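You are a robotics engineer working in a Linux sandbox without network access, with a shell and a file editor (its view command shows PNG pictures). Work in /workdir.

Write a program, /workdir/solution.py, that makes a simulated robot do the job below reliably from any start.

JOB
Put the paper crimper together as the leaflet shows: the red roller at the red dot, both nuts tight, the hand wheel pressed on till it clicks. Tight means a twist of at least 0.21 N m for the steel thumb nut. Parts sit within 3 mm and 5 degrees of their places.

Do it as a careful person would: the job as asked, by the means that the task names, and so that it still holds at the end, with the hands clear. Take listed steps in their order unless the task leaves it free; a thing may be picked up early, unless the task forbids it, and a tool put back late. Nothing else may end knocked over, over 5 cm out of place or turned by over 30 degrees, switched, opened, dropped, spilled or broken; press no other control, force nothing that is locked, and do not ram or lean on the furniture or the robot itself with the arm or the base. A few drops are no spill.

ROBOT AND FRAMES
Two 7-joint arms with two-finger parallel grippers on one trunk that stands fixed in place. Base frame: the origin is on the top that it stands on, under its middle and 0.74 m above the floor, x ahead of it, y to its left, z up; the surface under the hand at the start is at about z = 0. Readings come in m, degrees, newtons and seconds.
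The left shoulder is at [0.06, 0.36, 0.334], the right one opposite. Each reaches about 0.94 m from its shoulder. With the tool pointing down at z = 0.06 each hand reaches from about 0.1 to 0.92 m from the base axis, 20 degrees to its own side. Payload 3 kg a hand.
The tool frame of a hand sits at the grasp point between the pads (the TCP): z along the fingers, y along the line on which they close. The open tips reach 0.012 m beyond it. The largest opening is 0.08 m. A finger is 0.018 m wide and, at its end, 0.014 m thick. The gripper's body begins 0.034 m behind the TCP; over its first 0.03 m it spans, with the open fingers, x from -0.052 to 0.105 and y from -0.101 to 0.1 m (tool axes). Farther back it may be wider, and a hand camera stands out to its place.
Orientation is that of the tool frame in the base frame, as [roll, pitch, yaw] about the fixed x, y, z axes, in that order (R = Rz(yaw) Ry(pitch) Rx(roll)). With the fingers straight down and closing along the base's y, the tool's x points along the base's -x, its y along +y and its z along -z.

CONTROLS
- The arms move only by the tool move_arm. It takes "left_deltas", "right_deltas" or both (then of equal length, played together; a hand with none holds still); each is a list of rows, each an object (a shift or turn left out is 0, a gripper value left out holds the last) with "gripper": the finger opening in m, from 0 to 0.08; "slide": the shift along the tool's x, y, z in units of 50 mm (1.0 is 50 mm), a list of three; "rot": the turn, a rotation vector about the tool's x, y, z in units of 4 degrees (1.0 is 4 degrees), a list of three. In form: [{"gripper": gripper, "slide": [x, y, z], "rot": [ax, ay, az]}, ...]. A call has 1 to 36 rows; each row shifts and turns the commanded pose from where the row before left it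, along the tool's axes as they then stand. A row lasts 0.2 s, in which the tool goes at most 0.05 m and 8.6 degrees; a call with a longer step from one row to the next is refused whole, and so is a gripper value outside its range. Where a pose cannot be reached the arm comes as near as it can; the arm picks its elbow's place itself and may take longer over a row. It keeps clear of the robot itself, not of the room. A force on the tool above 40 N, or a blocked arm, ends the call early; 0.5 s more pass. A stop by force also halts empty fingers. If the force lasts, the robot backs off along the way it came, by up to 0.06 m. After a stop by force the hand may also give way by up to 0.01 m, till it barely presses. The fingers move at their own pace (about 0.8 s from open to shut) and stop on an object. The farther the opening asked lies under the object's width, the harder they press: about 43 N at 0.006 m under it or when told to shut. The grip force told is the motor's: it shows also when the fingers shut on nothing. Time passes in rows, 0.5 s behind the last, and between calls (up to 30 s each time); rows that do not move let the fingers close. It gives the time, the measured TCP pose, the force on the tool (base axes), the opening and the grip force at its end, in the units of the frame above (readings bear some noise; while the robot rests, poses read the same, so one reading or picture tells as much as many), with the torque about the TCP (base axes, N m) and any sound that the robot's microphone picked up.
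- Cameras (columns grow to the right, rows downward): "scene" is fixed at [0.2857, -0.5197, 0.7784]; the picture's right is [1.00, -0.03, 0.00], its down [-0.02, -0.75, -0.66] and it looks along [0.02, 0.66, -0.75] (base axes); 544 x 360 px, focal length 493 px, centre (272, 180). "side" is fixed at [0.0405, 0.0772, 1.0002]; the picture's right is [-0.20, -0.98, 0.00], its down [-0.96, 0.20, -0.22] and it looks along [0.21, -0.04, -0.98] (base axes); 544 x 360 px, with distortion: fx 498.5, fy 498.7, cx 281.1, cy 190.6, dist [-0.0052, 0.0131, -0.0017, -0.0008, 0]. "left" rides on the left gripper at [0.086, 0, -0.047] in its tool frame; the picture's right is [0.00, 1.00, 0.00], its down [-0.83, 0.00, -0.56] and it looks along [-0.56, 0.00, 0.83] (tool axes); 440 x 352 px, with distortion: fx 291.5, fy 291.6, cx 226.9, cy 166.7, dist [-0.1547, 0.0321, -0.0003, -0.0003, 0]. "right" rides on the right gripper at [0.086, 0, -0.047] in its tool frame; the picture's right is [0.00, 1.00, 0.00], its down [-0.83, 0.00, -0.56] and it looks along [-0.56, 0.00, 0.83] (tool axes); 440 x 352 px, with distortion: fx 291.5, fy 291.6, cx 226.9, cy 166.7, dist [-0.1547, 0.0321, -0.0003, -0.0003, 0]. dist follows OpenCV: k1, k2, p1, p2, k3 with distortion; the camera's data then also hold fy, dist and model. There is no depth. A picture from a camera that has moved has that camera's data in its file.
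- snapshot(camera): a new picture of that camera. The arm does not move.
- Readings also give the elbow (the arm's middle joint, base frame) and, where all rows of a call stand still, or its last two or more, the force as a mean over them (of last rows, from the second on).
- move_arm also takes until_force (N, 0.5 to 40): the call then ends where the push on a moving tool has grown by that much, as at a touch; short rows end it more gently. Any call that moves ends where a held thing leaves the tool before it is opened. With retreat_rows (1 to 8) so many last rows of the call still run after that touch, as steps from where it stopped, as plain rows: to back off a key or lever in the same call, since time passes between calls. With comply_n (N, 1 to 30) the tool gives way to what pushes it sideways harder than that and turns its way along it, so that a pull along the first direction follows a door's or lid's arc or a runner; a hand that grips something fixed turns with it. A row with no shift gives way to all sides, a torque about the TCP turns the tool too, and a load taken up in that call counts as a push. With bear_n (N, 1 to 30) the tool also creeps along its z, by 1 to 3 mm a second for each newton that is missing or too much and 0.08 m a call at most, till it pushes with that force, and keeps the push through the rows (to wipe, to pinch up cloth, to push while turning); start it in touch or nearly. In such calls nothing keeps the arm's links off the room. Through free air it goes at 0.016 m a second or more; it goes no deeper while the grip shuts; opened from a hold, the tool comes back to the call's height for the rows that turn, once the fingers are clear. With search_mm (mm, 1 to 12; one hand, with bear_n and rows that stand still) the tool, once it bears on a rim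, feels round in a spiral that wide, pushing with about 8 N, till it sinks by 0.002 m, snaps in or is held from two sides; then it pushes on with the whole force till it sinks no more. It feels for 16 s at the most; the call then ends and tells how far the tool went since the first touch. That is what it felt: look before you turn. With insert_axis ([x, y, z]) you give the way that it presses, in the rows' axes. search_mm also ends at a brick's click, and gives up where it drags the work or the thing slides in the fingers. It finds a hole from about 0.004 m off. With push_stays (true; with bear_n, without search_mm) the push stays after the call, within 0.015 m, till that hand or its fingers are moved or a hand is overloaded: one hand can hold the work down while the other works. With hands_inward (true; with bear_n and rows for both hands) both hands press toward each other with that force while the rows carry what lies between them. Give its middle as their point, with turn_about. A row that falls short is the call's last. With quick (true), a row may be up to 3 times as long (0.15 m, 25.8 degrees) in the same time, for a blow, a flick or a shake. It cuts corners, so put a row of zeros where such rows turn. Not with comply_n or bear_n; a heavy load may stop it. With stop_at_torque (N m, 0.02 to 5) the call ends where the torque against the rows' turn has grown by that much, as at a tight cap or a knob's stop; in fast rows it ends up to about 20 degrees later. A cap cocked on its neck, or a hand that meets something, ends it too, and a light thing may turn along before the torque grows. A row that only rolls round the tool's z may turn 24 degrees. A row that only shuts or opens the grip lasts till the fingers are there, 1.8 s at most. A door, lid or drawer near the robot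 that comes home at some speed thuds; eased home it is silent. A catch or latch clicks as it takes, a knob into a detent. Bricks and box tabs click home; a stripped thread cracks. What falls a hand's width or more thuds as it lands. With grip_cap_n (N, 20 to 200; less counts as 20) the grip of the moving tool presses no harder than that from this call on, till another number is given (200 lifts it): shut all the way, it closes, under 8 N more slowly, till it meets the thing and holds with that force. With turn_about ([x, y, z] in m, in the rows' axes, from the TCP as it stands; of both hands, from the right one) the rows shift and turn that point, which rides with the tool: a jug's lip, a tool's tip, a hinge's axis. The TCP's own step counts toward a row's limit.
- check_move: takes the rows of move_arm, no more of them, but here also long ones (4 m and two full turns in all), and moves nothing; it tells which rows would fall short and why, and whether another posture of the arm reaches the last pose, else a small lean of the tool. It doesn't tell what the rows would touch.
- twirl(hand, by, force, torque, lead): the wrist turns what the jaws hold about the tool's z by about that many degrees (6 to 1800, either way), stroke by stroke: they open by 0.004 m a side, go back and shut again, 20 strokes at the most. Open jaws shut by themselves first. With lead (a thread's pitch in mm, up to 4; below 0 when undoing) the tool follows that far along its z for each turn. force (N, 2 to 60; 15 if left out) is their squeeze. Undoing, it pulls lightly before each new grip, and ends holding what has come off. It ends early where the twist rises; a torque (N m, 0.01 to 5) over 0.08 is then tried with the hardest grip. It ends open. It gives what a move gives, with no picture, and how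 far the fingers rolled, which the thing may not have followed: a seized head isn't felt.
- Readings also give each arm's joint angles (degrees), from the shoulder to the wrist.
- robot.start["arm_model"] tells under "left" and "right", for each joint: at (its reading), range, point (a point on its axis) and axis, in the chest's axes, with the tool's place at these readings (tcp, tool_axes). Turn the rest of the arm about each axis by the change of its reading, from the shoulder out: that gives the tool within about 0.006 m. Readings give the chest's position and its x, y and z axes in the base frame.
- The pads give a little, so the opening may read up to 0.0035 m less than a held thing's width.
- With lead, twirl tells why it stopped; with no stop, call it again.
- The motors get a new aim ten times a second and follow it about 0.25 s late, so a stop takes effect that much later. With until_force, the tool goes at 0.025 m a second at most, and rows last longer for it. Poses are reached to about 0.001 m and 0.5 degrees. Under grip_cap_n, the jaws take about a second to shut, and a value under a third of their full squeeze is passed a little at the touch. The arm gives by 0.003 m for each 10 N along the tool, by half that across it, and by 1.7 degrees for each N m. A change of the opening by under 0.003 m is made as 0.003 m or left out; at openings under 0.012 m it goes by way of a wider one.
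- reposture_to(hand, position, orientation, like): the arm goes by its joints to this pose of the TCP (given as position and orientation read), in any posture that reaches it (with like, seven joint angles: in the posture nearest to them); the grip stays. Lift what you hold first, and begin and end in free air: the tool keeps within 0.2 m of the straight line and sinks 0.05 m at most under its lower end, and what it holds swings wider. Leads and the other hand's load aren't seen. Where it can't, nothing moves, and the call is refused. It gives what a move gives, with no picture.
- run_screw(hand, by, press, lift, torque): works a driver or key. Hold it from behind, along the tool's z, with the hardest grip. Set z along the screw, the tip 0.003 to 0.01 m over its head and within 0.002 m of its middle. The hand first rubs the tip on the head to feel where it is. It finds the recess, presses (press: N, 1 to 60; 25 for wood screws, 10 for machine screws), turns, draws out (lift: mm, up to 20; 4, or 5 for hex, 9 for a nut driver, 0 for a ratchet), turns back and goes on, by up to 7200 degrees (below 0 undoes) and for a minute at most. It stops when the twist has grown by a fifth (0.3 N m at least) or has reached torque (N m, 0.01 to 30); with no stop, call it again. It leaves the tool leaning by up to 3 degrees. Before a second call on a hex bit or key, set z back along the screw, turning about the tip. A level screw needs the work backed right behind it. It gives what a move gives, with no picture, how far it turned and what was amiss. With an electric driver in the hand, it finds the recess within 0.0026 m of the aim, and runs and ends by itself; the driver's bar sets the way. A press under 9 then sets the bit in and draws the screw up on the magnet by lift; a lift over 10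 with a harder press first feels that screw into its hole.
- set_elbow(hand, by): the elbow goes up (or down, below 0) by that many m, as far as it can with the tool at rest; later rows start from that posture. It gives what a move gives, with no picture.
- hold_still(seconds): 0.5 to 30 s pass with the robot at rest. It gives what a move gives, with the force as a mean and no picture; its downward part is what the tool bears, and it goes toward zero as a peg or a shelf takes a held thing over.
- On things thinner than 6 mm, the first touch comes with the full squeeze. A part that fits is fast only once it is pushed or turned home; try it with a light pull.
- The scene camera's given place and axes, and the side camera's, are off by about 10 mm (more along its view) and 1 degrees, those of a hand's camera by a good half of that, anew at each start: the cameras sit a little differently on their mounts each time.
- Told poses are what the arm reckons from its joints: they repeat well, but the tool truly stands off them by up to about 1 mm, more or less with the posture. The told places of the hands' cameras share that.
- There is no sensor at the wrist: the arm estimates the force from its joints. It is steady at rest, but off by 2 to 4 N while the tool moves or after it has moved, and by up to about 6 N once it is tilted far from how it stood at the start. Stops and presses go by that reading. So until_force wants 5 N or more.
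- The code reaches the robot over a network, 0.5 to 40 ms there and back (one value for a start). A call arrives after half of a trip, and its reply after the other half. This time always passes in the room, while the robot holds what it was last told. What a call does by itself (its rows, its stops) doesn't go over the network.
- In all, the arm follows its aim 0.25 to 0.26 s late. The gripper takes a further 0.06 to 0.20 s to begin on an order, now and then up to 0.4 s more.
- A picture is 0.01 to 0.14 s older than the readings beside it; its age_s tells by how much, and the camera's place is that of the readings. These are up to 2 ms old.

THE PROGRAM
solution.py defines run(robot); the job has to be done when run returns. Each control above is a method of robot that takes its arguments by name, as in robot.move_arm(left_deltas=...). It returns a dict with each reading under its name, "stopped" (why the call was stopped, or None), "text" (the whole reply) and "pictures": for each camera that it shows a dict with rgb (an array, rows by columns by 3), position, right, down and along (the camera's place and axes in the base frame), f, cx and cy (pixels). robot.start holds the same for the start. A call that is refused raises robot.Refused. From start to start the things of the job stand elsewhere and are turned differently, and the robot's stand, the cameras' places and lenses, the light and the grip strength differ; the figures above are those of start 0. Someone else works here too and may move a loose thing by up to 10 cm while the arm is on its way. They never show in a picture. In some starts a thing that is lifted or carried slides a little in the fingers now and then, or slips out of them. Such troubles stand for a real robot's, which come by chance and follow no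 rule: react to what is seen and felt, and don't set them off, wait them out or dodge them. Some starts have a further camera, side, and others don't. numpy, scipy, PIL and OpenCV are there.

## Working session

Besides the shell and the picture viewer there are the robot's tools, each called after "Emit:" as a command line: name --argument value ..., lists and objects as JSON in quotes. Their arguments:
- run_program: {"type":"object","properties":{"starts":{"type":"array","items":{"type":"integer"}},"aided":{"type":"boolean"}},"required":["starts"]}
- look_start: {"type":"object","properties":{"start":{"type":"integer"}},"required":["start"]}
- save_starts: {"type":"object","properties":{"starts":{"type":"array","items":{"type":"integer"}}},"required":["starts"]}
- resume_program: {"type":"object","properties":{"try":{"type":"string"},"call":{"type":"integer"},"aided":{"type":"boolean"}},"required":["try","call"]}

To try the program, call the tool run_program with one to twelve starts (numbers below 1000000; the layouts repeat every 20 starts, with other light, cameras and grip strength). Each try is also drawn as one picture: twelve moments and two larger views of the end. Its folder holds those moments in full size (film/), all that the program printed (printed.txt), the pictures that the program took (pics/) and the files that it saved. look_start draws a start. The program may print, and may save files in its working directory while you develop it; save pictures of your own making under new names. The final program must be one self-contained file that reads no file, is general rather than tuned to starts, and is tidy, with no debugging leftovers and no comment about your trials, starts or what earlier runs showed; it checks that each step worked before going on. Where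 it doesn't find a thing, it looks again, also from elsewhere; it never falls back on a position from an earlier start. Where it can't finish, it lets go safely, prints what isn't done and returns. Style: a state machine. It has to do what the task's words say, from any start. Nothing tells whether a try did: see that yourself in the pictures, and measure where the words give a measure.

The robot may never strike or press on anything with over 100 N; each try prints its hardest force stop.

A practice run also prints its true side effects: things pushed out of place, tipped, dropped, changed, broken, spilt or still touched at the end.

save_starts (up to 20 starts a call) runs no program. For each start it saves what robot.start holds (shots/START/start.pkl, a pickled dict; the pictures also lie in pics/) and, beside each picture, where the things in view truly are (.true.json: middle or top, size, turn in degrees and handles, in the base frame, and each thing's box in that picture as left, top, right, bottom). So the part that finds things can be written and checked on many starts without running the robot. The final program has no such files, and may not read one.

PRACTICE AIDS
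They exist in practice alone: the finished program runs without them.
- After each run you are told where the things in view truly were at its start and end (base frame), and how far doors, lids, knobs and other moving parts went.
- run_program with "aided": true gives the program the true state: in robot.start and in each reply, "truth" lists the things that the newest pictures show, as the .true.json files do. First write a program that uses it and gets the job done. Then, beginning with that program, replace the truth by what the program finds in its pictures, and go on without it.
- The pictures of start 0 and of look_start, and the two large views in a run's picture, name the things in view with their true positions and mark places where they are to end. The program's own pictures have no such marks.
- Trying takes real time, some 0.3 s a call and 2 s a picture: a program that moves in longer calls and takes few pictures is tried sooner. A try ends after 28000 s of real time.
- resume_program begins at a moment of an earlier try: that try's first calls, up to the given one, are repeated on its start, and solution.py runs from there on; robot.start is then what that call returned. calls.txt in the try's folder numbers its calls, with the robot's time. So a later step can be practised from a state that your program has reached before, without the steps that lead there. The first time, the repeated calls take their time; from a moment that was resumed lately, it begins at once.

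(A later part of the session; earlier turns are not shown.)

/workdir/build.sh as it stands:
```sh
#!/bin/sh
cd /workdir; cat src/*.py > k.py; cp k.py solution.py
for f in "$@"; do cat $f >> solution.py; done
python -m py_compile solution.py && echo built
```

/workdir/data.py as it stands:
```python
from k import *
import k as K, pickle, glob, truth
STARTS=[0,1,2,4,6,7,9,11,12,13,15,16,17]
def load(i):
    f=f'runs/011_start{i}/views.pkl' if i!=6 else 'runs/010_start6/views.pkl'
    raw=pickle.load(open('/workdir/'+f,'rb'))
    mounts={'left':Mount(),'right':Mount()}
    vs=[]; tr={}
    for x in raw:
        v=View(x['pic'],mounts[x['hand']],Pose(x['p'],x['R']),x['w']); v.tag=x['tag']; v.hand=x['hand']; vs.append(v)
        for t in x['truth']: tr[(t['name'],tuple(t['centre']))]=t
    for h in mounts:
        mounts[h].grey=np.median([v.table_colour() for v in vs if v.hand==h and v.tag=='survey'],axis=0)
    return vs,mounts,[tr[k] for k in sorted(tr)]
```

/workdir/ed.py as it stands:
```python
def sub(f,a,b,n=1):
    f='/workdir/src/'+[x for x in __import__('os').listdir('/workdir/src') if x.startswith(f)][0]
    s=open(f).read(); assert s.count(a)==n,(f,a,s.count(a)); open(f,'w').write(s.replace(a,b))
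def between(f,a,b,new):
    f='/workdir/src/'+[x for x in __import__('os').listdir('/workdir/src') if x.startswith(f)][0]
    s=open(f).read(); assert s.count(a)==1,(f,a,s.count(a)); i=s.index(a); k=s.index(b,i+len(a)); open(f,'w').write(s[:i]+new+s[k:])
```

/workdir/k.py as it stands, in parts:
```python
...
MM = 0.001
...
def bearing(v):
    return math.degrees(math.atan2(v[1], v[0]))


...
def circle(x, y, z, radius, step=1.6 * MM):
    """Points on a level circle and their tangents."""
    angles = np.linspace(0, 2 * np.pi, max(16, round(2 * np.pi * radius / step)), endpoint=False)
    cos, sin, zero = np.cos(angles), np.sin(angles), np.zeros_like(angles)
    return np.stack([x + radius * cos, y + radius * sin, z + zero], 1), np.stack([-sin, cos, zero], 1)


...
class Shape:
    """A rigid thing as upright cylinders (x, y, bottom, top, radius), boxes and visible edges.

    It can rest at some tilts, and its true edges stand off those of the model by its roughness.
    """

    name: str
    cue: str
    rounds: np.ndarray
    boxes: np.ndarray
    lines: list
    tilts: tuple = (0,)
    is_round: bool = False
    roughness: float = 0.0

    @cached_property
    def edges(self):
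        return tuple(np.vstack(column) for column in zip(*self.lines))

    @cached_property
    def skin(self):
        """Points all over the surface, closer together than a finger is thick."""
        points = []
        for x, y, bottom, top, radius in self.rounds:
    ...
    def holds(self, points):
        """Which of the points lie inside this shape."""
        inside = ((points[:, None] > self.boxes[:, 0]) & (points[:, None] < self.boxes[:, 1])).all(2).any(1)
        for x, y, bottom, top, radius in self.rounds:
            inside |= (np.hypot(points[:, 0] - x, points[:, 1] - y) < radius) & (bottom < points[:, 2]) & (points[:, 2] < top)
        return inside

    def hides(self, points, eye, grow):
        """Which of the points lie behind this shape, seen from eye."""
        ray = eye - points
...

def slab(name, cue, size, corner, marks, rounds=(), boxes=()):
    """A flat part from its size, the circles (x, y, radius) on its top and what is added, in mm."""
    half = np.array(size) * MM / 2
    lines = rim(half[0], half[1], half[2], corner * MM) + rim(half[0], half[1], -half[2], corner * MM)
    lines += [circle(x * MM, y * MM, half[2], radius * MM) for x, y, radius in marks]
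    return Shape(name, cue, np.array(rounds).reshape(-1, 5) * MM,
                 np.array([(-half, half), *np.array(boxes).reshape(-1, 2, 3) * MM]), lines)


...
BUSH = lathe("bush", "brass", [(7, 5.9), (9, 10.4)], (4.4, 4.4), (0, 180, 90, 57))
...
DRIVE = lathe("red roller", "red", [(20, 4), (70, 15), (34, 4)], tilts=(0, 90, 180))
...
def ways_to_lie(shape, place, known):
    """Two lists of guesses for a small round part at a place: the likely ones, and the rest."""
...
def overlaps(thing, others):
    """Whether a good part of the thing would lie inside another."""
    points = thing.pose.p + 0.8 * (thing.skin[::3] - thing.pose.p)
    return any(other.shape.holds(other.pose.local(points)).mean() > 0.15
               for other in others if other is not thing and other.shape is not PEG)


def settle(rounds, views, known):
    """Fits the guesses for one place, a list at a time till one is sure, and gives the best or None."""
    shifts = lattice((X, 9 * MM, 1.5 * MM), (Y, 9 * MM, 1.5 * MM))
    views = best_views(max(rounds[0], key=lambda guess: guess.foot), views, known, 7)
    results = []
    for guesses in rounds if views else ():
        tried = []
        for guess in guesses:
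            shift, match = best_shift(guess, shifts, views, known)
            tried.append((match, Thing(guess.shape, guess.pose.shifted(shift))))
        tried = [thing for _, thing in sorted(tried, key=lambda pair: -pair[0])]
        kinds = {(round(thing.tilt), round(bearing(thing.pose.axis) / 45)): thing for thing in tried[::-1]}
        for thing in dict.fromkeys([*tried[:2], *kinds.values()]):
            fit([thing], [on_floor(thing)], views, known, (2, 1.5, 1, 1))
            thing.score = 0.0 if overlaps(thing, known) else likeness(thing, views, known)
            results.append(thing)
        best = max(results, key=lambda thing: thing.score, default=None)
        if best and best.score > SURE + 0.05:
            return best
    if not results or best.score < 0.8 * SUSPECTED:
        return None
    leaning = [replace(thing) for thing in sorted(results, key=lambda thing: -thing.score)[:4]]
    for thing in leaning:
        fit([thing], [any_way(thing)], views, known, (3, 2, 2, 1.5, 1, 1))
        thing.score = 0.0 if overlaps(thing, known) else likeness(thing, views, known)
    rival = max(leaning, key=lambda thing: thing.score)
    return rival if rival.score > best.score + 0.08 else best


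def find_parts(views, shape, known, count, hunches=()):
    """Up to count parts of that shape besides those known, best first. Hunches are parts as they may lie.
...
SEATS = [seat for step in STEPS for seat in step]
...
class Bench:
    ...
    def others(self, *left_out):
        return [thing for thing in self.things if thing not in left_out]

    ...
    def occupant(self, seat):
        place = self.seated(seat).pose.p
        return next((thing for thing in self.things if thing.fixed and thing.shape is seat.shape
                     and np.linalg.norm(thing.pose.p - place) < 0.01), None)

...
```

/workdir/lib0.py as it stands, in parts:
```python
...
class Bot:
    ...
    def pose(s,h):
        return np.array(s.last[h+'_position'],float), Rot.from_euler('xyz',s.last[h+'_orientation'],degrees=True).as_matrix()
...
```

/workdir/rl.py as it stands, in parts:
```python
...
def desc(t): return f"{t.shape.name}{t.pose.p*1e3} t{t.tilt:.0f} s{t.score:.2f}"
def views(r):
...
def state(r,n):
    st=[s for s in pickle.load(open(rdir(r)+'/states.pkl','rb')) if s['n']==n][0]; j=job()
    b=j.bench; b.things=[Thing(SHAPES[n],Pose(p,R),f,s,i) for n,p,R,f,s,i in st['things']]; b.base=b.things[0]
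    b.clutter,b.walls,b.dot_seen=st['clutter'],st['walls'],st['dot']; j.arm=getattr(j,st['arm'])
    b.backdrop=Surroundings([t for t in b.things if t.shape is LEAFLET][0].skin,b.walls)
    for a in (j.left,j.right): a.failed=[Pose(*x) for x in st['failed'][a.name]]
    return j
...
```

```bash
cd /workdir && cat > t36.py <<'EOF'
from rl import *
import k
_l=k.likeness
def lk(t,v,o):
    r=_l(t,v,o); print('    ',desc(t),'%.0f'%bearing(t.pose.axis),'%.2f'%r); return r
k.likeness=lk
A=views('034_start14')
V=[v for v in A if 46<v.n<=66]
j=state('034_start14',66)
b=j.bench
seat=SEATS[0]; occ=b.occupant(seat)
known=b.others(occ)
t0=time.time()
print(desc(settle(ways_to_lie(BUSH,occ.pose.p,known),V,known)),time.time()-t0)
j=state('034_start14',407); b=j.bench
for lo,hi in ((421,457),):
    V=[v for v in A if lo<v.n<=hi and v.tag in('survey','inspect')]
    known=[t for t in b.things if t.shape is not DRIVE]
    t0=time.time()
    print([desc(t) for t in find_parts(V,DRIVE,known,1)],time.time()-t0)
    for t in known: print(desc(t))
    print([(x['name'],x['centre'],x['tilt'],x['yaw']) for x in V[-1].truth if 'wheel' in x['name']],len(V))
EOF
export OMP_NUM_THREADS=1 OPENBLAS_NUM_THREADS=1; timeout 300 python t36.py
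```

```text
     bush[406.2  58.6  26. ] t0 s0.00 0 0.36
     bush[406.5  57.1  26. ] t180 s0.00 0 0.36
     bush[406.8  56.3  27.3] t57 s0.00 103 0.34
     bush[406.2  57.9  27.9] t175 s0.36 5 0.38
     bush[406.8  56.7  27.1] t54 s0.34 99 0.34
bush[406.5  57.1  26. ] t180 s0.36 5.828399181365967
     red roller[444.   39.7  62. ] t0 s0.00 0 0.14
     red roller[451.9  42.6  62. ] t180 s0.00 -0 0.13
     red roller[474.9  34.8  15. ] t90 s0.00 -3 0.32
     red roller[474.   37.7  22.1] t106 s0.00 -7 0.48
     red roller[460.6  39.3  26. ] t74 s0.00 172 0.50
     red roller[472.5  36.8  28.9] t114 s0.00 -5 0.28
     red roller[459.9  43.4  30.8] t66 s0.00 -176 0.17
     red roller[473.3  39.8  30.8] t66 s0.00 5 0.25
     red roller[461.1  41.9  20.7] t82 s0.00 -177 0.19
     red roller[473.9  36.2  18.8] t98 s0.00 -5 0.37
     red roller[474.   38.4  26. ] t74 s0.00 3 0.29
     red roller[461.1  43.5  26. ] t74 s0.00 -177 0.21
     red roller[460.7  38.   30.8] t66 s0.00 174 0.33
     red roller[473.8  36.6  20.7] t82 s0.00 -0 0.30
     red roller[460.1  37.8  20.7] t82 s0.00 174 0.36
     red roller[460.6  39.5  26.6] t73 s0.50 171 0.53
     red roller[473.8  37.4  22.5] t107 s0.48 -9 0.55
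     red roller[473.6  36.8  20.6] t102 s0.37 -7 0.41
     red roller[460.   38.5  22.9] t79 s0.36 173 0.39
     red roller[449.2  54.   15. ] t90 s0.00 -104 0.13
     red roller[451.5  53.8  15. ] t90 s0.00 -100 0.13
     red roller[454.   67.4  15. ] t90 s0.00 80 0.14
     red roller[453.8  69.6  28.9] t114 s0.00 85 0.19
     red roller[452.3  55.4  30.8] t66 s0.00 -95 0.19
     red roller[448.1  67.6  30.8] t66 s0.00 84 0.11
     red roller[453.1  67.9  20.7] t82 s0.00 80 0.11
     red roller[453.2  70.   26. ] t74 s0.00 80 0.10
     red roller[450.   54.4  18.8] t98 s0.00 -101 0.12
     red roller[447.8  56.4  28.9] t114 s0.00 -96 0.12
     red roller[450.2  53.4  20.7] t82 s0.00 -100 0.14
     red roller[450.7  56.7  22.1] t106 s0.00 -100 0.10
     red roller[452.6  66.7  18.8] t98 s0.00 80 0.14
     red roller[452.   53.3  26. ] t74 s0.00 -99 0.15
     red roller[454.3  66.1  22.1] t106 s0.00 81 0.15
     red roller[453.5  69.5  28.4] t113 s0.19 85 0.20
     red roller[452.3  56.   32.4] t67 s0.19 -94 0.21
     red roller[453.3  65.8  19.6] t106 s0.15 82 0.16
     red roller[451.6  53.1  25.4] t72 s0.15 -98 0.15
     red roller[520.8  30.8  15. ] t90 s0.00 -7 0.19
     red roller[508.3  33.8  15. ] t90 s0.00 179 0.20
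     red roller[520.7  30.8  30.8] t66 s0.00 -7 0.15
     red roller[520.2  32.4  30.8] t66 s0.00 -4 0.17
     red roller[520.3  33.7  28.9] t114 s0.00 -7 0.06
     red roller[520.2  35.   22.1] t106 s0.00 -7 0.11
     red roller[520.5  31.9  18.8] t98 s0.00 -7 0.16
     red roller[506.6  32.1  22.1] t106 s0.00 172 0.16
     red roller[520.9  30.9  26. ] t74 s0.00 -7 0.16
     red roller[506.8  32.8  28.9] t114 s0.00 173 0.14
     red roller[520.2  30.5  20.7] t82 s0.00 -8 0.18
     red roller[506.7  33.6  20.7] t82 s0.00 173 0.17
     red roller[507.7  29.6  26. ] t74 s0.00 176 0.10
     red roller[506.4  32.2  18.8] t98 s0.00 172 0.17
     red roller[506.9  41.8  30.8] t66 s0.00 -180 0.09
     red roller[509.1  33.7  15.1] t85 s0.20 178 0.18
     red roller[519.9  31.6  17.2] t92 s0.19 -6 0.20
     red roller[519.3  31.2  19.1] t88 s0.18 -7 0.19
     red roller[505.9  32.1  18.2] t92 s0.17 171 0.18
['red roller[460.6  39.3  26. ] t74 s0.50'] 16.08965802192688
base[408.3  75.2   9. ] t0 s0.67
plate[234.1 100.7   5. ] t0 s0.74
parts block[448.5 285.5  13. ] t0 s0.67
parts block[ 442.8 -117.7   13. ] t0 s0.70
leaflet[643.6  85.  132.7] t54 s0.00
sleeve[ 485.1 -128.8   66. ] t0 s0.85
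sleeve[479.3 316.4  66. ] t0 s0.83
bush[263.1 -53.6   8. ] t0 s0.52
nut[282.3 304.3   9. ] t0 s0.67
nut[225.  -70.1   9. ] t0 s0.62
peg[ 485.1 -128.8   35. ] t0 s0.00
peg[479.3 316.2  35. ] t0 s0.00
bush[408.3  90.7  19. ] t0 s1.00
hand wheel[515.3  91.7  17.3] t47 s0.44
bush[321.2 233.3  10.4] t90 s0.63
bush[408.3  59.7  19. ] t0 s1.00
idle roller[ 554.7 -214.9   55. ] t0 s0.38
[('hand wheel', [0.516, 0.092, 0.018], 45, 78.0)] 14
```

```bash
cd /workdir && cat > /tmp/e.py <<'EOF'
from ed import *
sub('15','''    It can rest at some tilts, and its true edges stand off those of the model by its roughness.
''','''    It can rest at some tilts, and its true edges stand off those of the model by its roughness.
    Holes (x, y, radius) go through its boxes.
''')
sub('15','''    roughness: float = 0.0
''','''    roughness: float = 0.0
    holes: tuple = ()
''')
sub('15','''.all(2).any(1)
        for x, y, bottom, top, radius in self.rounds:
            inside |= (np.hypot(points[:, 0] - x, points[:, 1] - y) < radius) & (bottom < points[:, 2]) & (points[:, 2] < top)
''','''.all(2).any(1)
        xs, ys, zs = points.T
        for x, y, radius in self.holes:
            inside &= np.hypot(xs - x, ys - y) > radius
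        for x, y, bottom, top, radius in self.rounds:
            inside |= (np.hypot(xs - x, ys - y) < radius) & (bottom < zs) & (zs < top)
''')
sub('15','''def slab(name, cue, size, corner, marks, rounds=(), boxes=()):
    """A flat part from its size, the circles (x, y, radius) on its top and what is added, in mm."""
    half = np.array(size) * MM / 2
''','''def slab(name, cue, size, corner, holes, rounds=(), boxes=()):
    """A flat part from its size, the radius of its corners, its holes and what is added, in mm."""
    half, holes = np.array(size) * MM / 2, tuple(np.array(holes) * MM)
''')
sub('15','''    lines += [circle(x * MM, y * MM, half[2], radius * MM) for x, y, radius in marks]
''','''    lines += [circle(x, y, half[2], radius) for x, y, radius in holes]
''')
sub('15','''.reshape(-1, 2, 3) * MM]), lines)''','''.reshape(-1, 2, 3) * MM]), lines, holes=holes)''')
sub('25','''        tried = [thing for _, thing in sorted(tried, key=lambda pair: -pair[0])]
''','''        tried = [thing for _, thing in sorted(tried, key=lambda pair: -pair[0]) if not overlaps(thing, known)]
''')
sub('25','''    return rival if rival.score > best.score + 0.08 else best
''','''    return rival if rival.score > best.score + 0.08 * (round(best.tilt) in best.shape.tilts) else best
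''')
EOF
PYTHONPATH=. python /tmp/e.py; ./build.sh; export OMP_NUM_THREADS=1 OPENBLAS_NUM_THREADS=1; timeout 300 python t36.py | head -40; cat t6.py
```

```text
built
     bush[406.6  58.4  24. ] t0 s0.00 0 0.38
     bush[406.2  58.6  26. ] t0 s0.00 0 0.36
     bush[406.5  57.1  26. ] t180 s0.00 0 0.36
     bush[408.5  57.5  27.3] t57 s0.00 148 0.36
     bush[407.8  53.3  28.4] t90 s0.00 -137 0.15
     bush[407.2  57.   28.4] t90 s0.00 91 0.28
     bush[404.7  56.8  28.4] t90 s0.00 42 0.40
     bush[405.3  58.9  28.4] t90 s0.00 -11 0.28
     bush[408.3  59.4  28.4] t90 s0.00 -165 0.32
     bush[405.6  59.7  28.4] t90 s0.00 -72 0.35
     bush[405.5  60.1  28.4] t90 s0.00 -61 0.35
     bush[407.3  57.5  28.4] t90 s0.00 150 0.36
     bush[406.9  57.6  28.4] t90 s0.00 161 0.34
     bush[404.4  58.7  27.3] t57 s0.00 -1 0.33
     bush[410.8  61.7  27.3] t57 s0.00 -147 0.21
     bush[405.3  57.1  27.3] t57 s0.00 47 0.36
     bush[406.8  56.3  27.3] t57 s0.00 103 0.34
     bush[406.   60.1  27.3] t57 s0.00 -63 0.36
     bush[409.5  59.3  27.3] t57 s0.00 -169 0.30
     bush[406.   60.   27.3] t57 s0.00 -76 0.35
     bush[408.7  58.5  27.3] t57 s0.00 166 0.35
     bush[405.3  56.9  25.5] t79 s0.40 43 0.48
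     bush[406.8  57.8  21.8] t5 s0.38 106 0.41
     bush[405.4  56.9  25.6] t77 s0.36 44 0.48
     bush[406.2  57.9  27.9] t175 s0.36 5 0.38
bush[404.7  56.8  28.4] t90 s0.40 5.708668231964111
     red roller[444.   39.7  62. ] t0 s0.00 0 0.14
     red roller[451.9  42.6  62. ] t180 s0.00 -0 0.13
     red roller[474.9  34.8  15. ] t90 s0.00 -3 0.32
     red roller[474.8  34.5  15. ] t90 s0.00 -2 0.31
     red roller[474.   37.7  22.1] t106 s0.00 -7 0.48
     red roller[460.6  39.3  26. ] t74 s0.00 172 0.50
     red roller[472.5  36.8  28.9] t114 s0.00 -5 0.28
     red roller[459.9  43.4  30.8] t66 s0.00 -176 0.17
     red roller[473.3  39.8  30.8] t66 s0.00 5 0.25
     red roller[461.1  41.9  20.7] t82 s0.00 -177 0.19
     red roller[473.9  36.2  18.8] t98 s0.00 -5 0.37
     red roller[474.   38.4  26. ] t74 s0.00 3 0.29
     red roller[461.1  43.5  26. ] t74 s0.00 -177 0.21
     red roller[460.7  38.   30.8] t66 s0.00 174 0.33
from data import *
import time,sys
np.set_printoptions(precision=0,suppress=True,linewidth=200)
cal=pickle.load(open('cal.pkl','rb')); N={'base':BASE,'plate':PLATE,'parts block':BLOCK}
SH={'brass bush':BUSH,'steel thumb nut':NUT,'hand wheel':WHEEL,'spacer sleeve':SLEEVE,'drive roller':DRIVE,'idle roller':IDLER,'paper crimper leaflet':LEAFLET,'bearing plate':PLATE}
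for i in map(int,sys.argv[1:]):
    vs,m,tr=load(i); sv=[v for v in vs if v.tag=='survey']; t0=time.time()
    for h in m: m[h].correct(cal[i,h][0])
    T=[Thing(N[n],Pose(p,R)) for n,p,R in cal[i,'right'][1] if n!='plate']
    T.append(find_leaflet(sv,T[0],T)); wall=find_wall(sv,T)
    for shape,n in KIT.items():
        T+=find_parts(sv,shape,T,n)
    cl=find_clutter(sv,T)
    lf=[x for x in tr if x['name']=='paper crimper leaflet'][0]
    s=f"{i} t{time.time()-t0:.0f} wall {wall*1e3:.0f} dot {find_dot(sv,T[0],T)} {bearing(T[0].pose.R[:,0]):.0f} cl {len(cl)} lyaw {bearing(T[3].pose.R[:,0])-90-lf['yaw']:.1f}|"
    used=[]
    for t in T[3:]:
        c=[x for x in tr if SH.get(x['name']) is t.shape]; x=min(c,key=lambda x:np.linalg.norm(x['centre']-t.pose.p)); e=(t.pose.p-x['centre'])*1e3; used.append(x)
        bad=np.abs(e).max()>(5 if t.shape is LEAFLET else 2.2) or abs(t.tilt-x['tilt'])>2 and t.shape is not LEAFLET
        s+=f" {t.shape.name[:2]}{t.score*100:.0f}"+(f" !!{t.pose.p*1e3} e{e} t{t.tilt:.0f}/{x['tilt']}" if bad else '')
    s+=' MISSING '+str([(x['name'],x['centre']) for x in tr if x['name'] in SH and x not in used])
    print(s.replace(' MISSING []',''),flush=True)
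    pickle.dump(([(t.shape.name,t.pose.p,t.pose.R) for t in T],wall,cl),open(f'v/found{i}.pkl','wb'))
```

```bash
cd /workdir && export OMP_NUM_THREADS=1 OPENBLAS_NUM_THREADS=1; (timeout 560 python dry.py q 8 3 7 > /tmp/dry.txt 2>&1 &) ; timeout 570 python t6.py 0 1 2 4 6 7 9 11 12 13 15 16 17; cat /tmp/dry.txt | cut -c1-200
```

```text
0 t42 wall 532 dot -1 90 cl 883 lyaw 0.0| le0 pl55 re64 sl86 sl81 ha57 id50 bu77 bu75 bu66 bu49 nu74 nu63
1 t61 wall 583 dot -1 90 cl 812 lyaw -0.5| le0 pl43 re62 sl75 sl74 ha55 id50 bu69 bu68 bu58 bu54 nu68 nu46
2 t31 wall 533 dot -1 90 cl 526 lyaw 0.0| le0 pl44 re67 sl78 sl77 ha54 id56 bu74 bu71 bu68 bu47 nu64 nu63
4 t52 wall 534 dot -1 90 cl 498 lyaw 0.0| le0 pl68 re64 sl87 sl82 ha55 id49 bu77 bu74 bu67 bu53 nu66 nu61
6 t41 wall 533 dot -1 90 cl 793 lyaw -0.5| le0 pl52 re66 sl87 sl83 ha56 id46 bu76 bu70 bu70 bu68 nu69 nu61
7 t57 wall 533 dot -1 90 cl 452 lyaw -0.5| le0 pl67 re51 sl82 sl80 ha58 id48 bu66 bu65 bu64 bu53 nu64 nu60
9 t59 wall 632 dot -1 90 cl 1077 lyaw 0.0| le0 pl70 re45 sl84 sl75 ha50 id54 bu73 bu66 bu66 bu47 nu67 nu64
11 t57 wall 533 dot -1 90 cl 453 lyaw -0.5| le0 pl64 re56 sl81 sl77 ha55 id53 bu75 bu62 bu55 bu54 nu68 nu57
12 t39 wall 531 dot -1 90 cl 519 lyaw 0.0| le0 pl53 re68 sl86 sl81 ha57 id52 bu67 bu66 bu65 bu58 nu67 nu65
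13 t56 wall 582 dot -1 90 cl 859 lyaw 0.0| le0 pl76 re63 sl84 sl83 ha55 id50 bu68 bu67 bu67 bu58 nu68 nu53
15 t53 wall 581 dot -1 90 cl 943 lyaw 0.0| le0 pl66 re57 sl79 sl76 ha58 id54 bu69 bu62 bu51 bu49 nu64 nu55
== 8
  12.4s  r bush[327.   -9.2   8. ] t0 -> ('lower bush', -15.5) cost 2.6 | y-0 p-0 c0.0 | y70 p-0 c1.4
  9.6s  r bush[299.  -63.5   8. ] t0 -> ('lower bush', 15.5) cost 3.7 | y110 p-0 c0.3 | y-120 p-0 c2.2
  6.1s  l sleeve[460.3 447.4  66. ] t0 -> ('sleeve', 66) cost 3.2 | y-0 p-0 c0.0 | y30 p-0 c1.1
  1.8s  l bush[463.9 101.7   8. ] t0 -> table[285.  10.   8.] t0 cost 4.3 | y140 p8 c3.7 | y180 p8 c0.2
  17.5s  r bush[243.5 314.9   8. ] t0 -> ('upper bush', 15.5) cost 6.7 | y40 p-24 c3.0 | y90 p-24 c1.6
  2.2s  r nut[316.3 428.2   9. ] t0 -> table[255. 115.   9.] t0 cost 2.6 | y-110 p-16 c1.4 | y-0 p-16 c1.1
total 57s 14 errands r3 r4 r0 r1 r2 l3 l4 r2 r2 r7 r1 r3 r1 r3 DONE
== 3
  8.5s  r bush[414.6 143.6  26. ] t0 -> ('lower bush', -15.5) cost 7.5 | y110 p-8 c2.4 | y60 p-8 c4.0
  1.9s  l bush[472.1 150.8   8. ] t0 -> table[315. -80.   8.] t0 cost 4.5 | y160 p8 c3.6 | y180 p8 c0.3
  4.3s  r plate[226.9 288.2   5. ] t0 -> ('plate', 0) cost 9.7 | y-100 p-40 c4.7 | y-90 p-40 c0.9
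  14.7s  r bush[315. -80.   8.] t0 -> ('upper bush', -15.5) cost 1.9 | y-0 p-0 c0.3 | y40 p-0 c0.4
  8.0s  r bush[275.  254.7   8. ] t0 -> ('upper bush', 15.5) cost 3.9 | y20 p-0 c2.3 | y50 p-0 c0.4
total 54s 13 errands r8 r6 r0 r0 r2 l3 l4 r10 r2 r4 r0 l7 l2 DONE
== 7
  18.3s  r bush[287.8 177.2   8. ] t0 -> ('lower bush', -15.5) cost 3.1 | y110 p-0 c0.5 | y70 p-0 c1.4
  9.2s  r bush[307.8 115.3   8. ] t0 -> ('lower bush', 15.5) cost 3.5 | y-0 p-0 c0.1 | y-120 p-0 c2.2
  2.5s  r red roller[487.4 -28.   15. ] t90 -> ('red roller', -15.5) cost 11.6 | y-0 p-32 c3.8 | y170 p58 c5.0
  11.3s  r plate[255.6 305.5   5. ] t0 -> table[240. 100.   5.] t0 cost 6.6 | y78 p-0 c3.0 | y-0 p-0 c0.1
  12.3s  r bush[238.9 -83.7   8. ] t0 -> ('upper bush', 15.5) cost 3.4 | y30 p-8 c1.0 | y50 p-8 c1.2
total 62s 13 errands r3 r4 r12 l2 l2 l2 r7 r0 r2 r3 r1 r2 r2 DONE
```

```bash
cd /workdir && ./build.sh dev.py && cat lg.sh tw.sh
```

```text
built
#!/bin/sh
# short log of a run
grep -v "^\[[0-9]*s c[0-9]*\]      " runs/$1/log.txt | grep -v "\] \(choose\|approach\|grasp\|carry\|insert\|release\|verify\|recover\|lay\)$" | sed 's/  */ /g; s/\[ /[/g; s/ t0 / /g; s/\([0-9]\)\. /\1 /g; s/\.\]/]/g' | cut -c1-${2:-170}
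#!/bin/sh
for r in "$@"; do echo -n "$r: "; grep -E "twist [-0-9]|twirl|\] tighten|crack" runs/$r/log.txt | sed -E 's/^\[[0-9]*s c[0-9]*\] *//; s/twirl . .*\}(.*)/T\1/; s/the twist at the wrist rose to the torque asked for/STOP/; s/twist //; s/tighten/|/; s/ +/ /g' | cut -c1-40 | tr '\n' ' '; echo; done
```

Emit:
run_program --starts '[7,3,14,2,4,5]' --aided true

```text
start 7: the program ran to its end; ended at 1042 s after 488 calls; force stops 0; side effects: none; picture: runs/035_start7/film.png
truly, at the start (base frame, m): brass bush middle [0.307, 0.115, 0.008], turned 106.0 degrees; brass bush middle [0.31, 0.241, 0.008], turned 10.0 degrees; spacer sleeve middle [0.476, 0.311, 0.066], turned -91.0 degrees; idle roller middle [0.58, 0.37, 0.055], turned -168.0 degrees; brass bush middle [0.287, 0.177, 0.008], turned -121.0 degrees; brass bush middle [0.238, -0.084, 0.008], turned 175.0 degrees; spacer sleeve middle [0.452, -0.182, 0.066], turned -100.0 degrees; drive roller middle [0.487, -0.028, 0.015], turned -90.0 degrees; bearing plate middle [0.255, 0.306, 0.005], turned -102.0 degrees; steel thumb nut middle [0.334, 0.162, 0.009], turned 168.0 degrees; steel thumb nut middle [0.256, -0.038, 0.009], turned 58.0 degrees; hand wheel middle [0.488, 0.139, 0.014], turned -105.0 degrees; paper crimper leaflet middle [0.641, 0.07, 0.133], turned -89.0 degrees; parts block middle [0.427, -0.147, 0.022], turned -100.0 degrees; brass thumb nut middle [0.508, -0.33, 0.009], turned 90.0 degrees; parts block middle [0.444, 0.281, 0.022], turned -91.0 degrees
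truly, at the end (base frame, m): brass bush middle [0.408, 0.091, 0.019], turned -15.0 degrees; brass bush middle [0.408, 0.059, 0.109], turned 52.0 degrees; spacer sleeve middle [0.408, 0.141, 0.058], turned -61.0 degrees; idle roller middle [0.408, 0.091, 0.062], turned 82.0 degrees; brass bush middle [0.408, 0.059, 0.019], turned -70.0 degrees; brass bush middle [0.408, 0.091, 0.109], turned -163.0 degrees; spacer sleeve middle [0.408, 0.009, 0.058], turned 130.0 degrees; drive roller middle [0.408, 0.059, 0.069], turned -179.0 degrees; bearing plate middle [0.408, 0.075, 0.103], turned 90.0 degrees; steel thumb nut middle [0.408, 0.141, 0.117], turned -41.0 degrees; steel thumb nut middle [0.408, 0.009, 0.117], turned 33.0 degrees; hand wheel middle [0.408, 0.059, 0.133], turned 44.0 degrees
lower bush: in place
lower bush: in place
red roller: in place
idle roller: in place
sleeve: in place
sleeve: in place
plate: in place
upper bush: in place
upper bush: in place
thumb nut: in place
thumb nut: in place
hand wheel: in place
The crimper is put together.

start 3: the program ran to its end; ended at 524 s after 510 calls; force stops 0; side effects: none; picture: runs/035_start3/film.png
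truly, at the start (base frame, m): brass bush middle [0.275, 0.255, 0.008], turned -58.0 degrees; brass bush middle [0.472, 0.151, 0.008], turned 93.0 degrees; spacer sleeve middle [0.491, 0.42, 0.066], turned -98.0 degrees; idle roller middle [0.428, 0.267, 0.055], turned 3.0 degrees; brass bush middle [0.414, 0.144, 0.026], turned 54.0 degrees; brass bush middle [0.439, 0.189, 0.026], turned -82.0 degrees; spacer sleeve middle [0.491, -0.101, 0.066], turned -82.0 degrees; drive roller middle [0.472, 0.082, 0.062], turned -95.0 degrees; bearing plate middle [0.227, 0.289, 0.005], turned 80.0 degrees; steel thumb nut middle [0.349, 0.387, 0.009], turned -178.0 degrees; steel thumb nut middle [0.251, -0.007, 0.009], turned -79.0 degrees; hand wheel middle [0.499, 0.253, 0.014], turned -10.0 degrees; paper crimper leaflet middle [0.646, 0.189, 0.133], turned -89.0 degrees; parts block middle [0.456, 0.394, 0.022], turned -98.0 degrees; parts block middle [0.456, -0.075, 0.022], turned -82.0 degrees
truly, at the end (base frame, m): brass bush middle [0.275, 0.255, 0.008], turned -58.0 degrees; brass bush middle [0.316, -0.08, 0.008], turned 113.0 degrees; spacer sleeve middle [0.407, 0.241, 0.058], turned -68.0 degrees; idle roller middle [0.408, 0.19, 0.062], turned 63.0 degrees; brass bush middle [0.408, 0.159, 0.019], turned 4.0 degrees; brass bush middle [0.408, 0.19, 0.019], turned -112.0 degrees; spacer sleeve middle [0.408, 0.109, 0.058], turned -32.0 degrees; drive roller middle [0.408, 0.16, 0.069], turned -96.0 degrees; bearing plate middle [0.354, 0.153, 0.005], turned 91.0 degrees; steel thumb nut middle [0.349, 0.387, 0.009], turned -178.0 degrees; steel thumb nut middle [0.251, -0.007, 0.009], turned -79.0 degrees; hand wheel middle [0.499, 0.253, 0.014],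 turned -10.0 degrees
lower bush: in place
lower bush: in place
red roller: in place
idle roller: in place
sleeve: in place
sleeve: in place
carry: the right arm finds no clear way
carry: the right arm finds no clear way
choose: there is no way to bring the plate to its place
carry: the right arm finds no clear way
carry: the right arm finds no clear way
choose: there is no way to bring the plate to its place
carry: the right arm finds no clear way
Not done: plate, upper bush, upper bush, thumb nut, thumb nut, hand wheel.

start 14: the program ran to its end; ended at 1470 s after 713 calls; force stops 0; side effects: none; picture: runs/035_start14/film.png
truly, at the start (base frame, m): brass bush middle [0.349, 0.028, 0.008], turned -68.0 degrees; brass bush middle [0.377, 0.371, 0.008], turned -18.0 degrees; spacer sleeve middle [0.479, 0.316, 0.066], turned -90.0 degrees; idle roller middle [0.509, 0.147, 0.055], turned 12.0 degrees; brass bush middle [0.425, 0.052, 0.026], turned 97.0 degrees; brass bush middle [0.263, -0.054, 0.008], turned -56.0 degrees; spacer sleeve middle [0.485, -0.129, 0.066], turned -60.0 degrees; drive roller middle [0.494, 0.008, 0.062], turned 102.0 degrees; bearing plate middle [0.234, 0.1, 0.005], turned -141.0 degrees; steel thumb nut middle [0.282, 0.304, 0.009], turned 78.0 degrees; steel thumb nut middle [0.225, -0.07, 0.009], turned -57.0 degrees; hand wheel middle [0.494, 0.067, 0.014], turned 90.0 degrees; parts block middle [0.448, 0.285, 0.022], turned -90.0 degrees; paper crimper leaflet middle [0.642, 0.087, 0.133], turned -90.0 degrees; brass thumb nut middle [0.508, -0.33, 0.009], turned 90.0 degrees; parts block middle [0.443, -0.118, 0.022], turned -60.0 degrees
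truly, at the end (base frame, m): brass bush middle [0.408, 0.091, 0.019], turned 175.0 degrees; brass bush middle [0.408, 0.06, 0.109], turned 25.0 degrees; spacer sleeve middle [0.408, 0.141, 0.058], turned 139.0 degrees; idle roller middle [0.408, 0.091, 0.062], turned 82.0 degrees; brass bush middle [0.408, 0.06, 0.019], turned 116.0 degrees; brass bush middle [0.408, 0.091, 0.109], turned -6.0 degrees; spacer sleeve middle [0.408, 0.009, 0.058], turned -10.0 degrees; drive roller middle [0.408, 0.06, 0.069], turned 101.0 degrees; bearing plate middle [0.408, 0.075, 0.103], turned -90.0 degrees; steel thumb nut middle [0.251, 0.044, 0.014], turned -180.0 degrees; steel thumb nut middle [0.408, 0.009, 0.117], turned -82.0 degrees; hand wheel middle [0.494, 0.067, 0.014], turned 90.0 degrees
lower bush: in place
lower bush: in place
red roller: in place
idle roller: in place
sleeve: in place
sleeve: in place
plate: in place
upper bush: in place
upper bush: in place
carry: the right hand did not arrive (stopped in row 5 (right hand): the held thing left the tool; the commanded pose is now the measured one)
thumb nut: in place
inspect: no nut shows where one was expected
choose: no nut is found
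inspect: no nut shows where one was expected
choose: no nut is found
choose: there is no way to bring the thumb nut to its place
inspect: no nut shows where one was expected
choose: there is no way to bring the thumb nut to its place
inspect: no nut shows where one was expected
choose: there is no way to bring the thumb nut to its place
Not done: thumb nut, hand wheel.

start 2: the program ran to its end; ended at 1051 s after 461 calls; force stops 0; side effects: none; picture: runs/035_start2/film.png
truly, at the start (base frame, m): brass bush middle [0.294, 0.239, 0.008], turned -37.0 degrees; brass bush middle [0.311, 0.343, 0.008], turned -34.0 degrees; spacer sleeve middle [0.463, 0.335, 0.066], turned -73.0 degrees; idle roller middle [0.481, 0.276, 0.061], turned -73.0 degrees; brass bush middle [0.558, -0.193, 0.008], turned 5.0 degrees; brass bush middle [0.41, 0.109, 0.026], turned -33.0 degrees; spacer sleeve middle [0.476, -0.163, 0.066], turned -102.0 degrees; drive roller middle [0.489, -0.103, 0.068], turned -102.0 degrees; bearing plate middle [0.169, -0.02, 0.005], turned -156.0 degrees; steel thumb nut middle [0.472, 0.154, 0.009], turned -165.0 degrees; steel thumb nut middle [0.303, -0.048, 0.009], turned 103.0 degrees; hand wheel middle [0.494, 0.029, 0.014], turned 113.0 degrees; paper crimper leaflet middle [0.642, 0.076, 0.133], turned -90.0 degrees; parts block middle [0.443, 0.296, 0.022], turned -73.0 degrees; parts block middle [0.452, -0.127, 0.022], turned -102.0 degrees; brass thumb nut middle [0.508, -0.33, 0.009], turned 90.0 degrees
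truly, at the end (base frame, m): brass bush middle [0.408, 0.06, 0.109], turned -4.0 degrees; brass bush middle [0.408, 0.091, 0.019], turned -173.0 degrees; spacer sleeve middle [0.408, 0.141, 0.058], turned 136.0 degrees; idle roller middle [0.408, 0.091, 0.062], turned -4.0 degrees; brass bush middle [0.408, 0.091, 0.109], turned 45.0 degrees; brass bush middle [0.408, 0.06, 0.019], turned 88.0 degrees; spacer sleeve middle [0.408, 0.009, 0.058], turned -52.0 degrees; drive roller middle [0.408, 0.06, 0.069], turned -102.0 degrees; bearing plate middle [0.408, 0.075, 0.103], turned -90.0 degrees; steel thumb nut middle [0.408, 0.141, 0.117], turned 60.0 degrees; steel thumb nut middle [0.408, 0.009, 0.117], turned 74.0 degrees; hand wheel middle [0.408, 0.06, 0.133], turned -69.0 degrees
lower bush: in place
lower bush: in place
red roller: in place
idle roller: in place
sleeve: in place
sleeve: in place
approach: the plate is no longer where it was
plate: in place
upper bush: in place
upper bush: in place
thumb nut: in place
thumb nut: in place
hand wheel: in place
The crimper is put together.

start 4: the program ran to its end; ended at 594 s after 621 calls; force stops 0; side effects: none; picture: runs/035_start4/film.png
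truly, at the start (base frame, m): brass bush middle [0.23, -0.013, 0.008], turned 151.0 degrees; brass bush middle [0.253, 0.044, 0.008], turned -15.0 degrees; spacer sleeve middle [0.497, 0.333, 0.066], turned -108.0 degrees; idle roller middle [0.363, 0.209, 0.055], turned 4.0 degrees; brass bush middle [0.34, 0.095, 0.008], turned 7.0 degrees; brass bush middle [0.39, 0.14, 0.026], turned 163.0 degrees; spacer sleeve middle [0.426, -0.165, 0.066], turned -74.0 degrees; drive roller middle [0.399, -0.025, 0.066], turned 76.0 degrees; bearing plate middle [0.255, 0.231, 0.005], turned 118.0 degrees; steel thumb nut middle [0.329, 0.367, 0.009], turned -8.0 degrees; steel thumb nut middle [0.318, 0.007, 0.009], turned -175.0 degrees; hand wheel middle [0.487, 0.048, 0.014], turned 132.0 degrees; paper crimper leaflet middle [0.649, 0.086, 0.133], turned -91.0 degrees; parts block middle [0.458, 0.314, 0.022], turned -108.0 degrees; parts block middle [0.388, -0.144, 0.022], turned -74.0 degrees
truly, at the end (base frame, m): brass bush middle [0.408, 0.09, 0.019], turned 31.0 degrees; brass bush middle [0.312, 0.031, 0.011], turned -133.0 degrees; spacer sleeve middle [0.408, 0.141, 0.058], turned -65.0 degrees; idle roller middle [0.408, 0.09, 0.062], turned 74.0 degrees; brass bush middle [0.408, 0.059, 0.019], turned 49.0 degrees; brass bush middle [0.408, 0.059, 0.109], turned 75.0 degrees; spacer sleeve middle [0.408, 0.009, 0.058], turned -23.0 degrees; drive roller middle [0.408, 0.059, 0.069], turned 57.0 degrees; bearing plate middle [0.408, 0.075, 0.103], turned 90.0 degrees; steel thumb nut middle [0.329, 0.367, 0.009], turned -8.0 degrees; steel thumb nut middle [0.318, 0.007, 0.009], turned -175.0 degrees; hand wheel middle [0.487, 0.048, 0.014], turned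 132.0 degrees
lower bush: in place
lower bush: in place
red roller: in place
idle roller: in place
sleeve: in place
sleeve: in place
plate: in place
upper bush: in place
grasp: the right hand did not arrive (stopped in row 6 (right hand): the held thing left the tool; the commanded pose is now the measured one)
carry: the right arm was stopped on its way (stopped (right hand): the held thing left the tool; the commanded pose is now the measured one)
carry: the left arm finds no clear way
carry: the left arm finds no clear way
carry: the left arm finds no clear way
carry: the left arm finds no clear way
carry: the left arm finds no clear way
carry: the left arm finds no clear way
carry: the left arm finds no clear way
Not done: upper bush, thumb nut, thumb nut, hand wheel.

start 5: the program ran to its end; ended at 1313 s after 577 calls; force stops 0; side effects: none; picture: runs/035_start5/film.png
truly, at the start (base frame, m): brass bush middle [0.242, 0.1, 0.008], turned 8.0 degrees; spacer sleeve middle [0.399, 0.297, 0.066], turned -88.0 degrees; idle roller middle [0.454, 0.146, 0.055], turned -38.0 degrees; brass bush middle [0.487, -0.241, 0.008], turned -168.0 degrees; brass bush middle [0.321, -0.085, 0.008], turned -56.0 degrees; spacer sleeve middle [0.479, -0.166, 0.066], turned -90.0 degrees; drive roller middle [0.508, -0.056, 0.062], turned 149.0 degrees; bearing plate middle [0.184, 0.052, 0.005], turned -31.0 degrees; steel thumb nut middle [0.301, 0.097, 0.009], turned 110.0 degrees; steel thumb nut middle [0.299, 0.04, 0.009], turned 94.0 degrees; hand wheel middle [0.478, 0.019, 0.014], turned -26.0 degrees; paper crimper leaflet middle [0.642, 0.127, 0.133], turned -89.0 degrees; parts block middle [0.37, 0.265, 0.022], turned -88.0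 degrees; brass thumb nut middle [0.508, -0.33, 0.009], turned 90.0 degrees; parts block middle [0.448, -0.135, 0.022], turned -90.0 degrees; letter s tile middle [0.443, -0.34, 0.013], turned -93.0 degrees
truly, at the end (base frame, m): brass bush middle [0.408, 0.06, 0.109], turned 49.0 degrees; brass bush middle [0.408, 0.06, 0.019], turned -2.0 degrees; spacer sleeve middle [0.409, 0.141, 0.058], turned -58.0 degrees; idle roller middle [0.408, 0.091, 0.062], turned 32.0 degrees; brass bush middle [0.408, 0.091, 0.019], turned -165.0 degrees; brass bush middle [0.408, 0.091, 0.109], turned -47.0 degrees; spacer sleeve middle [0.408, 0.009, 0.058], turned -40.0 degrees; drive roller middle [0.408, 0.06, 0.069], turned 149.0 degrees; bearing plate middle [0.408, 0.076, 0.103], turned -90.0 degrees; steel thumb nut middle [0.408, 0.009, 0.117], turned 82.0 degrees; steel thumb nut middle [0.408, 0.141, 0.117], turned 68.0 degrees; hand wheel middle [0.408, 0.06, 0.133], turned -175.0 degrees
lower bush: in place
approach: the bush is no longer where it was
lower bush: in place
red roller: in place
approach: the idle roller is no longer where it was
approach: the idle roller is no longer where it was
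approach: the idle roller is no longer where it was
approach: the idle roller is no longer where it was
approach: the idle roller is no longer where it was
approach: the idle roller is no longer where it was
idle roller: in place
sleeve: in place
sleeve: in place
plate: in place
upper bush: in place
upper bush: in place
thumb nut: in place
thumb nut: in place
hand wheel: in place
The crimper is put together.
```

```bash
cd /workdir; ./lg.sh 035_start3 210 | tail -32; echo; ./lg.sh 035_start4 230 | tail -50
```

```text
[498s c450] walls [753.1 647 ] dot True base [408.1 174.9 9 ] 90.0 hand wheel[498.4 252.2 13.5] s0.53; bush[275.1 254.5 8 ] s0.67; nut[251.4 -8 9 ] s0.65; nut[348.9 386.8 9 ] s0.58; bush[316.4 -80.6 8 ] s0.61; 
[500s c450] PLAN 2s right plate[228.5 289 5 ] s0.71 -> ('plate', 0) cost 8.1 hold [42.4 0 50.6] | yaw-100 pit-40 o54 c4.2 | yaw-90 pit-40 o54 c0.9
[505s c460] err [0.2 -0.8 0 ]
[514s c469] REFUSED reposture_to it found no way there; nothing moved
[515s c474] REFUSED reposture_to it found no way there; nothing moved
[517s c477] REFUSED reposture_to it found no way there; nothing moved
[518s c480] REFUSED reposture_to it found no way there; nothing moved
[518s c481] REFUSED reposture_to it found no way there; nothing moved
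[519s c484] REFUSED reposture_to it found no way there; nothing moved
[520s c485] check right hand would fall short: row 1, 2, 3 (row 1: joint 5, 6 at its end (1 is at the shoulder); short by 0.009 m and 0.0 degrees; another posture of the arm reaches the last pose)
[520s c486] REFUSED reposture_to it found no way there; nothing moved
[520s c487] REFUSED reposture_to it found no way there; nothing moved
[520s c488] REFUSED reposture_to it found no way there; nothing moved
[521s c489] REFUSED reposture_to it found no way there; nothing moved
[521s c490] REFUSED reposture_to it found no way there; nothing moved
[522s c491] REFUSED reposture_to it found no way there; nothing moved
[522s c492] REFUSED reposture_to it found no way there; nothing moved
[522s c493] REFUSED reposture_to it found no way there; nothing moved
[523s c494] check right hand would fall short: row 1, 2, 3 (row 1: joint 5, 6 at its end (1 is at the shoulder); short by 0.009 m and 0.0 degrees; another posture of the arm reaches the last pose)
[523s c495] REFUSED reposture_to it found no way there; nothing moved
[523s c496] REFUSED reposture_to it found no way there; nothing moved
[523s c497] REFUSED reposture_to it found no way there; nothing moved
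[524s c498] REFUSED reposture_to it found no way there; nothing moved
[524s c499] REFUSED reposture_to it found no way there; nothing moved
[524s c500] REFUSED reposture_to it found no way there; nothing moved
[524s c501] REFUSED reposture_to it found no way there; nothing moved
[525s c502] REFUSED reposture_to it found no way there; nothing moved
[525s c503] check right hand would fall short: row 1, 2, 3 (row 1: joint 5, 6 at its end (1 is at the shoulder); short by 0.009 m and 0.0 degrees; another posture of the arm reaches the last pose)
[525s c503] SETBACK the right arm finds no clear way
[525s c503] give_up
[532s c507] finish
[535s c510] END cpu 140

[619s c569] REFUSED reposture_to it found no way there; nothing moved
[619s c570] REFUSED reposture_to it found no way there; nothing moved
[619s c571] REFUSED reposture_to it found no way there; nothing moved
[619s c572] REFUSED reposture_to it found no way there; nothing moved
[620s c573] REFUSED reposture_to it found no way there; nothing moved
[620s c574] REFUSED reposture_to it found no way there; nothing moved
[620s c575] REFUSED reposture_to it found no way there; nothing moved
[621s c576] REFUSED reposture_to it found no way there; nothing moved
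[621s c577] REFUSED reposture_to it found no way there; nothing moved
[621s c577] SETBACK the left arm finds no clear way
[622s c578] REFUSED reposture_to it found no way there; nothing moved
[622s c579] REFUSED reposture_to it found no way there; nothing moved
[623s c580] REFUSED reposture_to it found no way there; nothing moved
[623s c581] REFUSED reposture_to it found no way there; nothing moved
[623s c582] REFUSED reposture_to it found no way there; nothing moved
[623s c583] REFUSED reposture_to it found no way there; nothing moved
[624s c584] REFUSED reposture_to it found no way there; nothing moved
[624s c585] REFUSED reposture_to it found no way there; nothing moved
[624s c586] REFUSED reposture_to it found no way there; nothing moved
[624s c587] REFUSED reposture_to it found no way there; nothing moved
[625s c588] REFUSED reposture_to it found no way there; nothing moved
[625s c589] REFUSED reposture_to it found no way there; nothing moved
[625s c590] REFUSED reposture_to it found no way there; nothing moved
[625s c591] REFUSED reposture_to it found no way there; nothing moved
[626s c592] REFUSED reposture_to it found no way there; nothing moved
[626s c593] REFUSED reposture_to it found no way there; nothing moved
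[626s c594] REFUSED reposture_to it found no way there; nothing moved
[626s c595] REFUSED reposture_to it found no way there; nothing moved
[626s c596] REFUSED reposture_to it found no way there; nothing moved
[627s c597] REFUSED reposture_to it found no way there; nothing moved
[627s c598] REFUSED reposture_to it found no way there; nothing moved
[627s c599] REFUSED reposture_to it found no way there; nothing moved
[627s c600] REFUSED reposture_to it found no way there; nothing moved
[628s c601] REFUSED reposture_to it found no way there; nothing moved
[628s c602] REFUSED reposture_to it found no way there; nothing moved
[628s c603] REFUSED reposture_to it found no way there; nothing moved
[628s c604] REFUSED reposture_to it found no way there; nothing moved
[628s c605] REFUSED reposture_to it found no way there; nothing moved
[629s c606] REFUSED reposture_to it found no way there; nothing moved
[629s c607] REFUSED reposture_to it found no way there; nothing moved
[629s c608] REFUSED reposture_to it found no way there; nothing moved
[629s c609] REFUSED reposture_to it found no way there; nothing moved
[630s c610] REFUSED reposture_to it found no way there; nothing moved
[630s c611] REFUSED reposture_to it found no way there; nothing moved
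[630s c612] REFUSED reposture_to it found no way there; nothing moved
[630s c613] REFUSED reposture_to it found no way there; nothing moved
[630s c613] SETBACK the left arm finds no clear way
[630s c613] give_up
[640s c618] finish
[641s c621] END cpu 177
```

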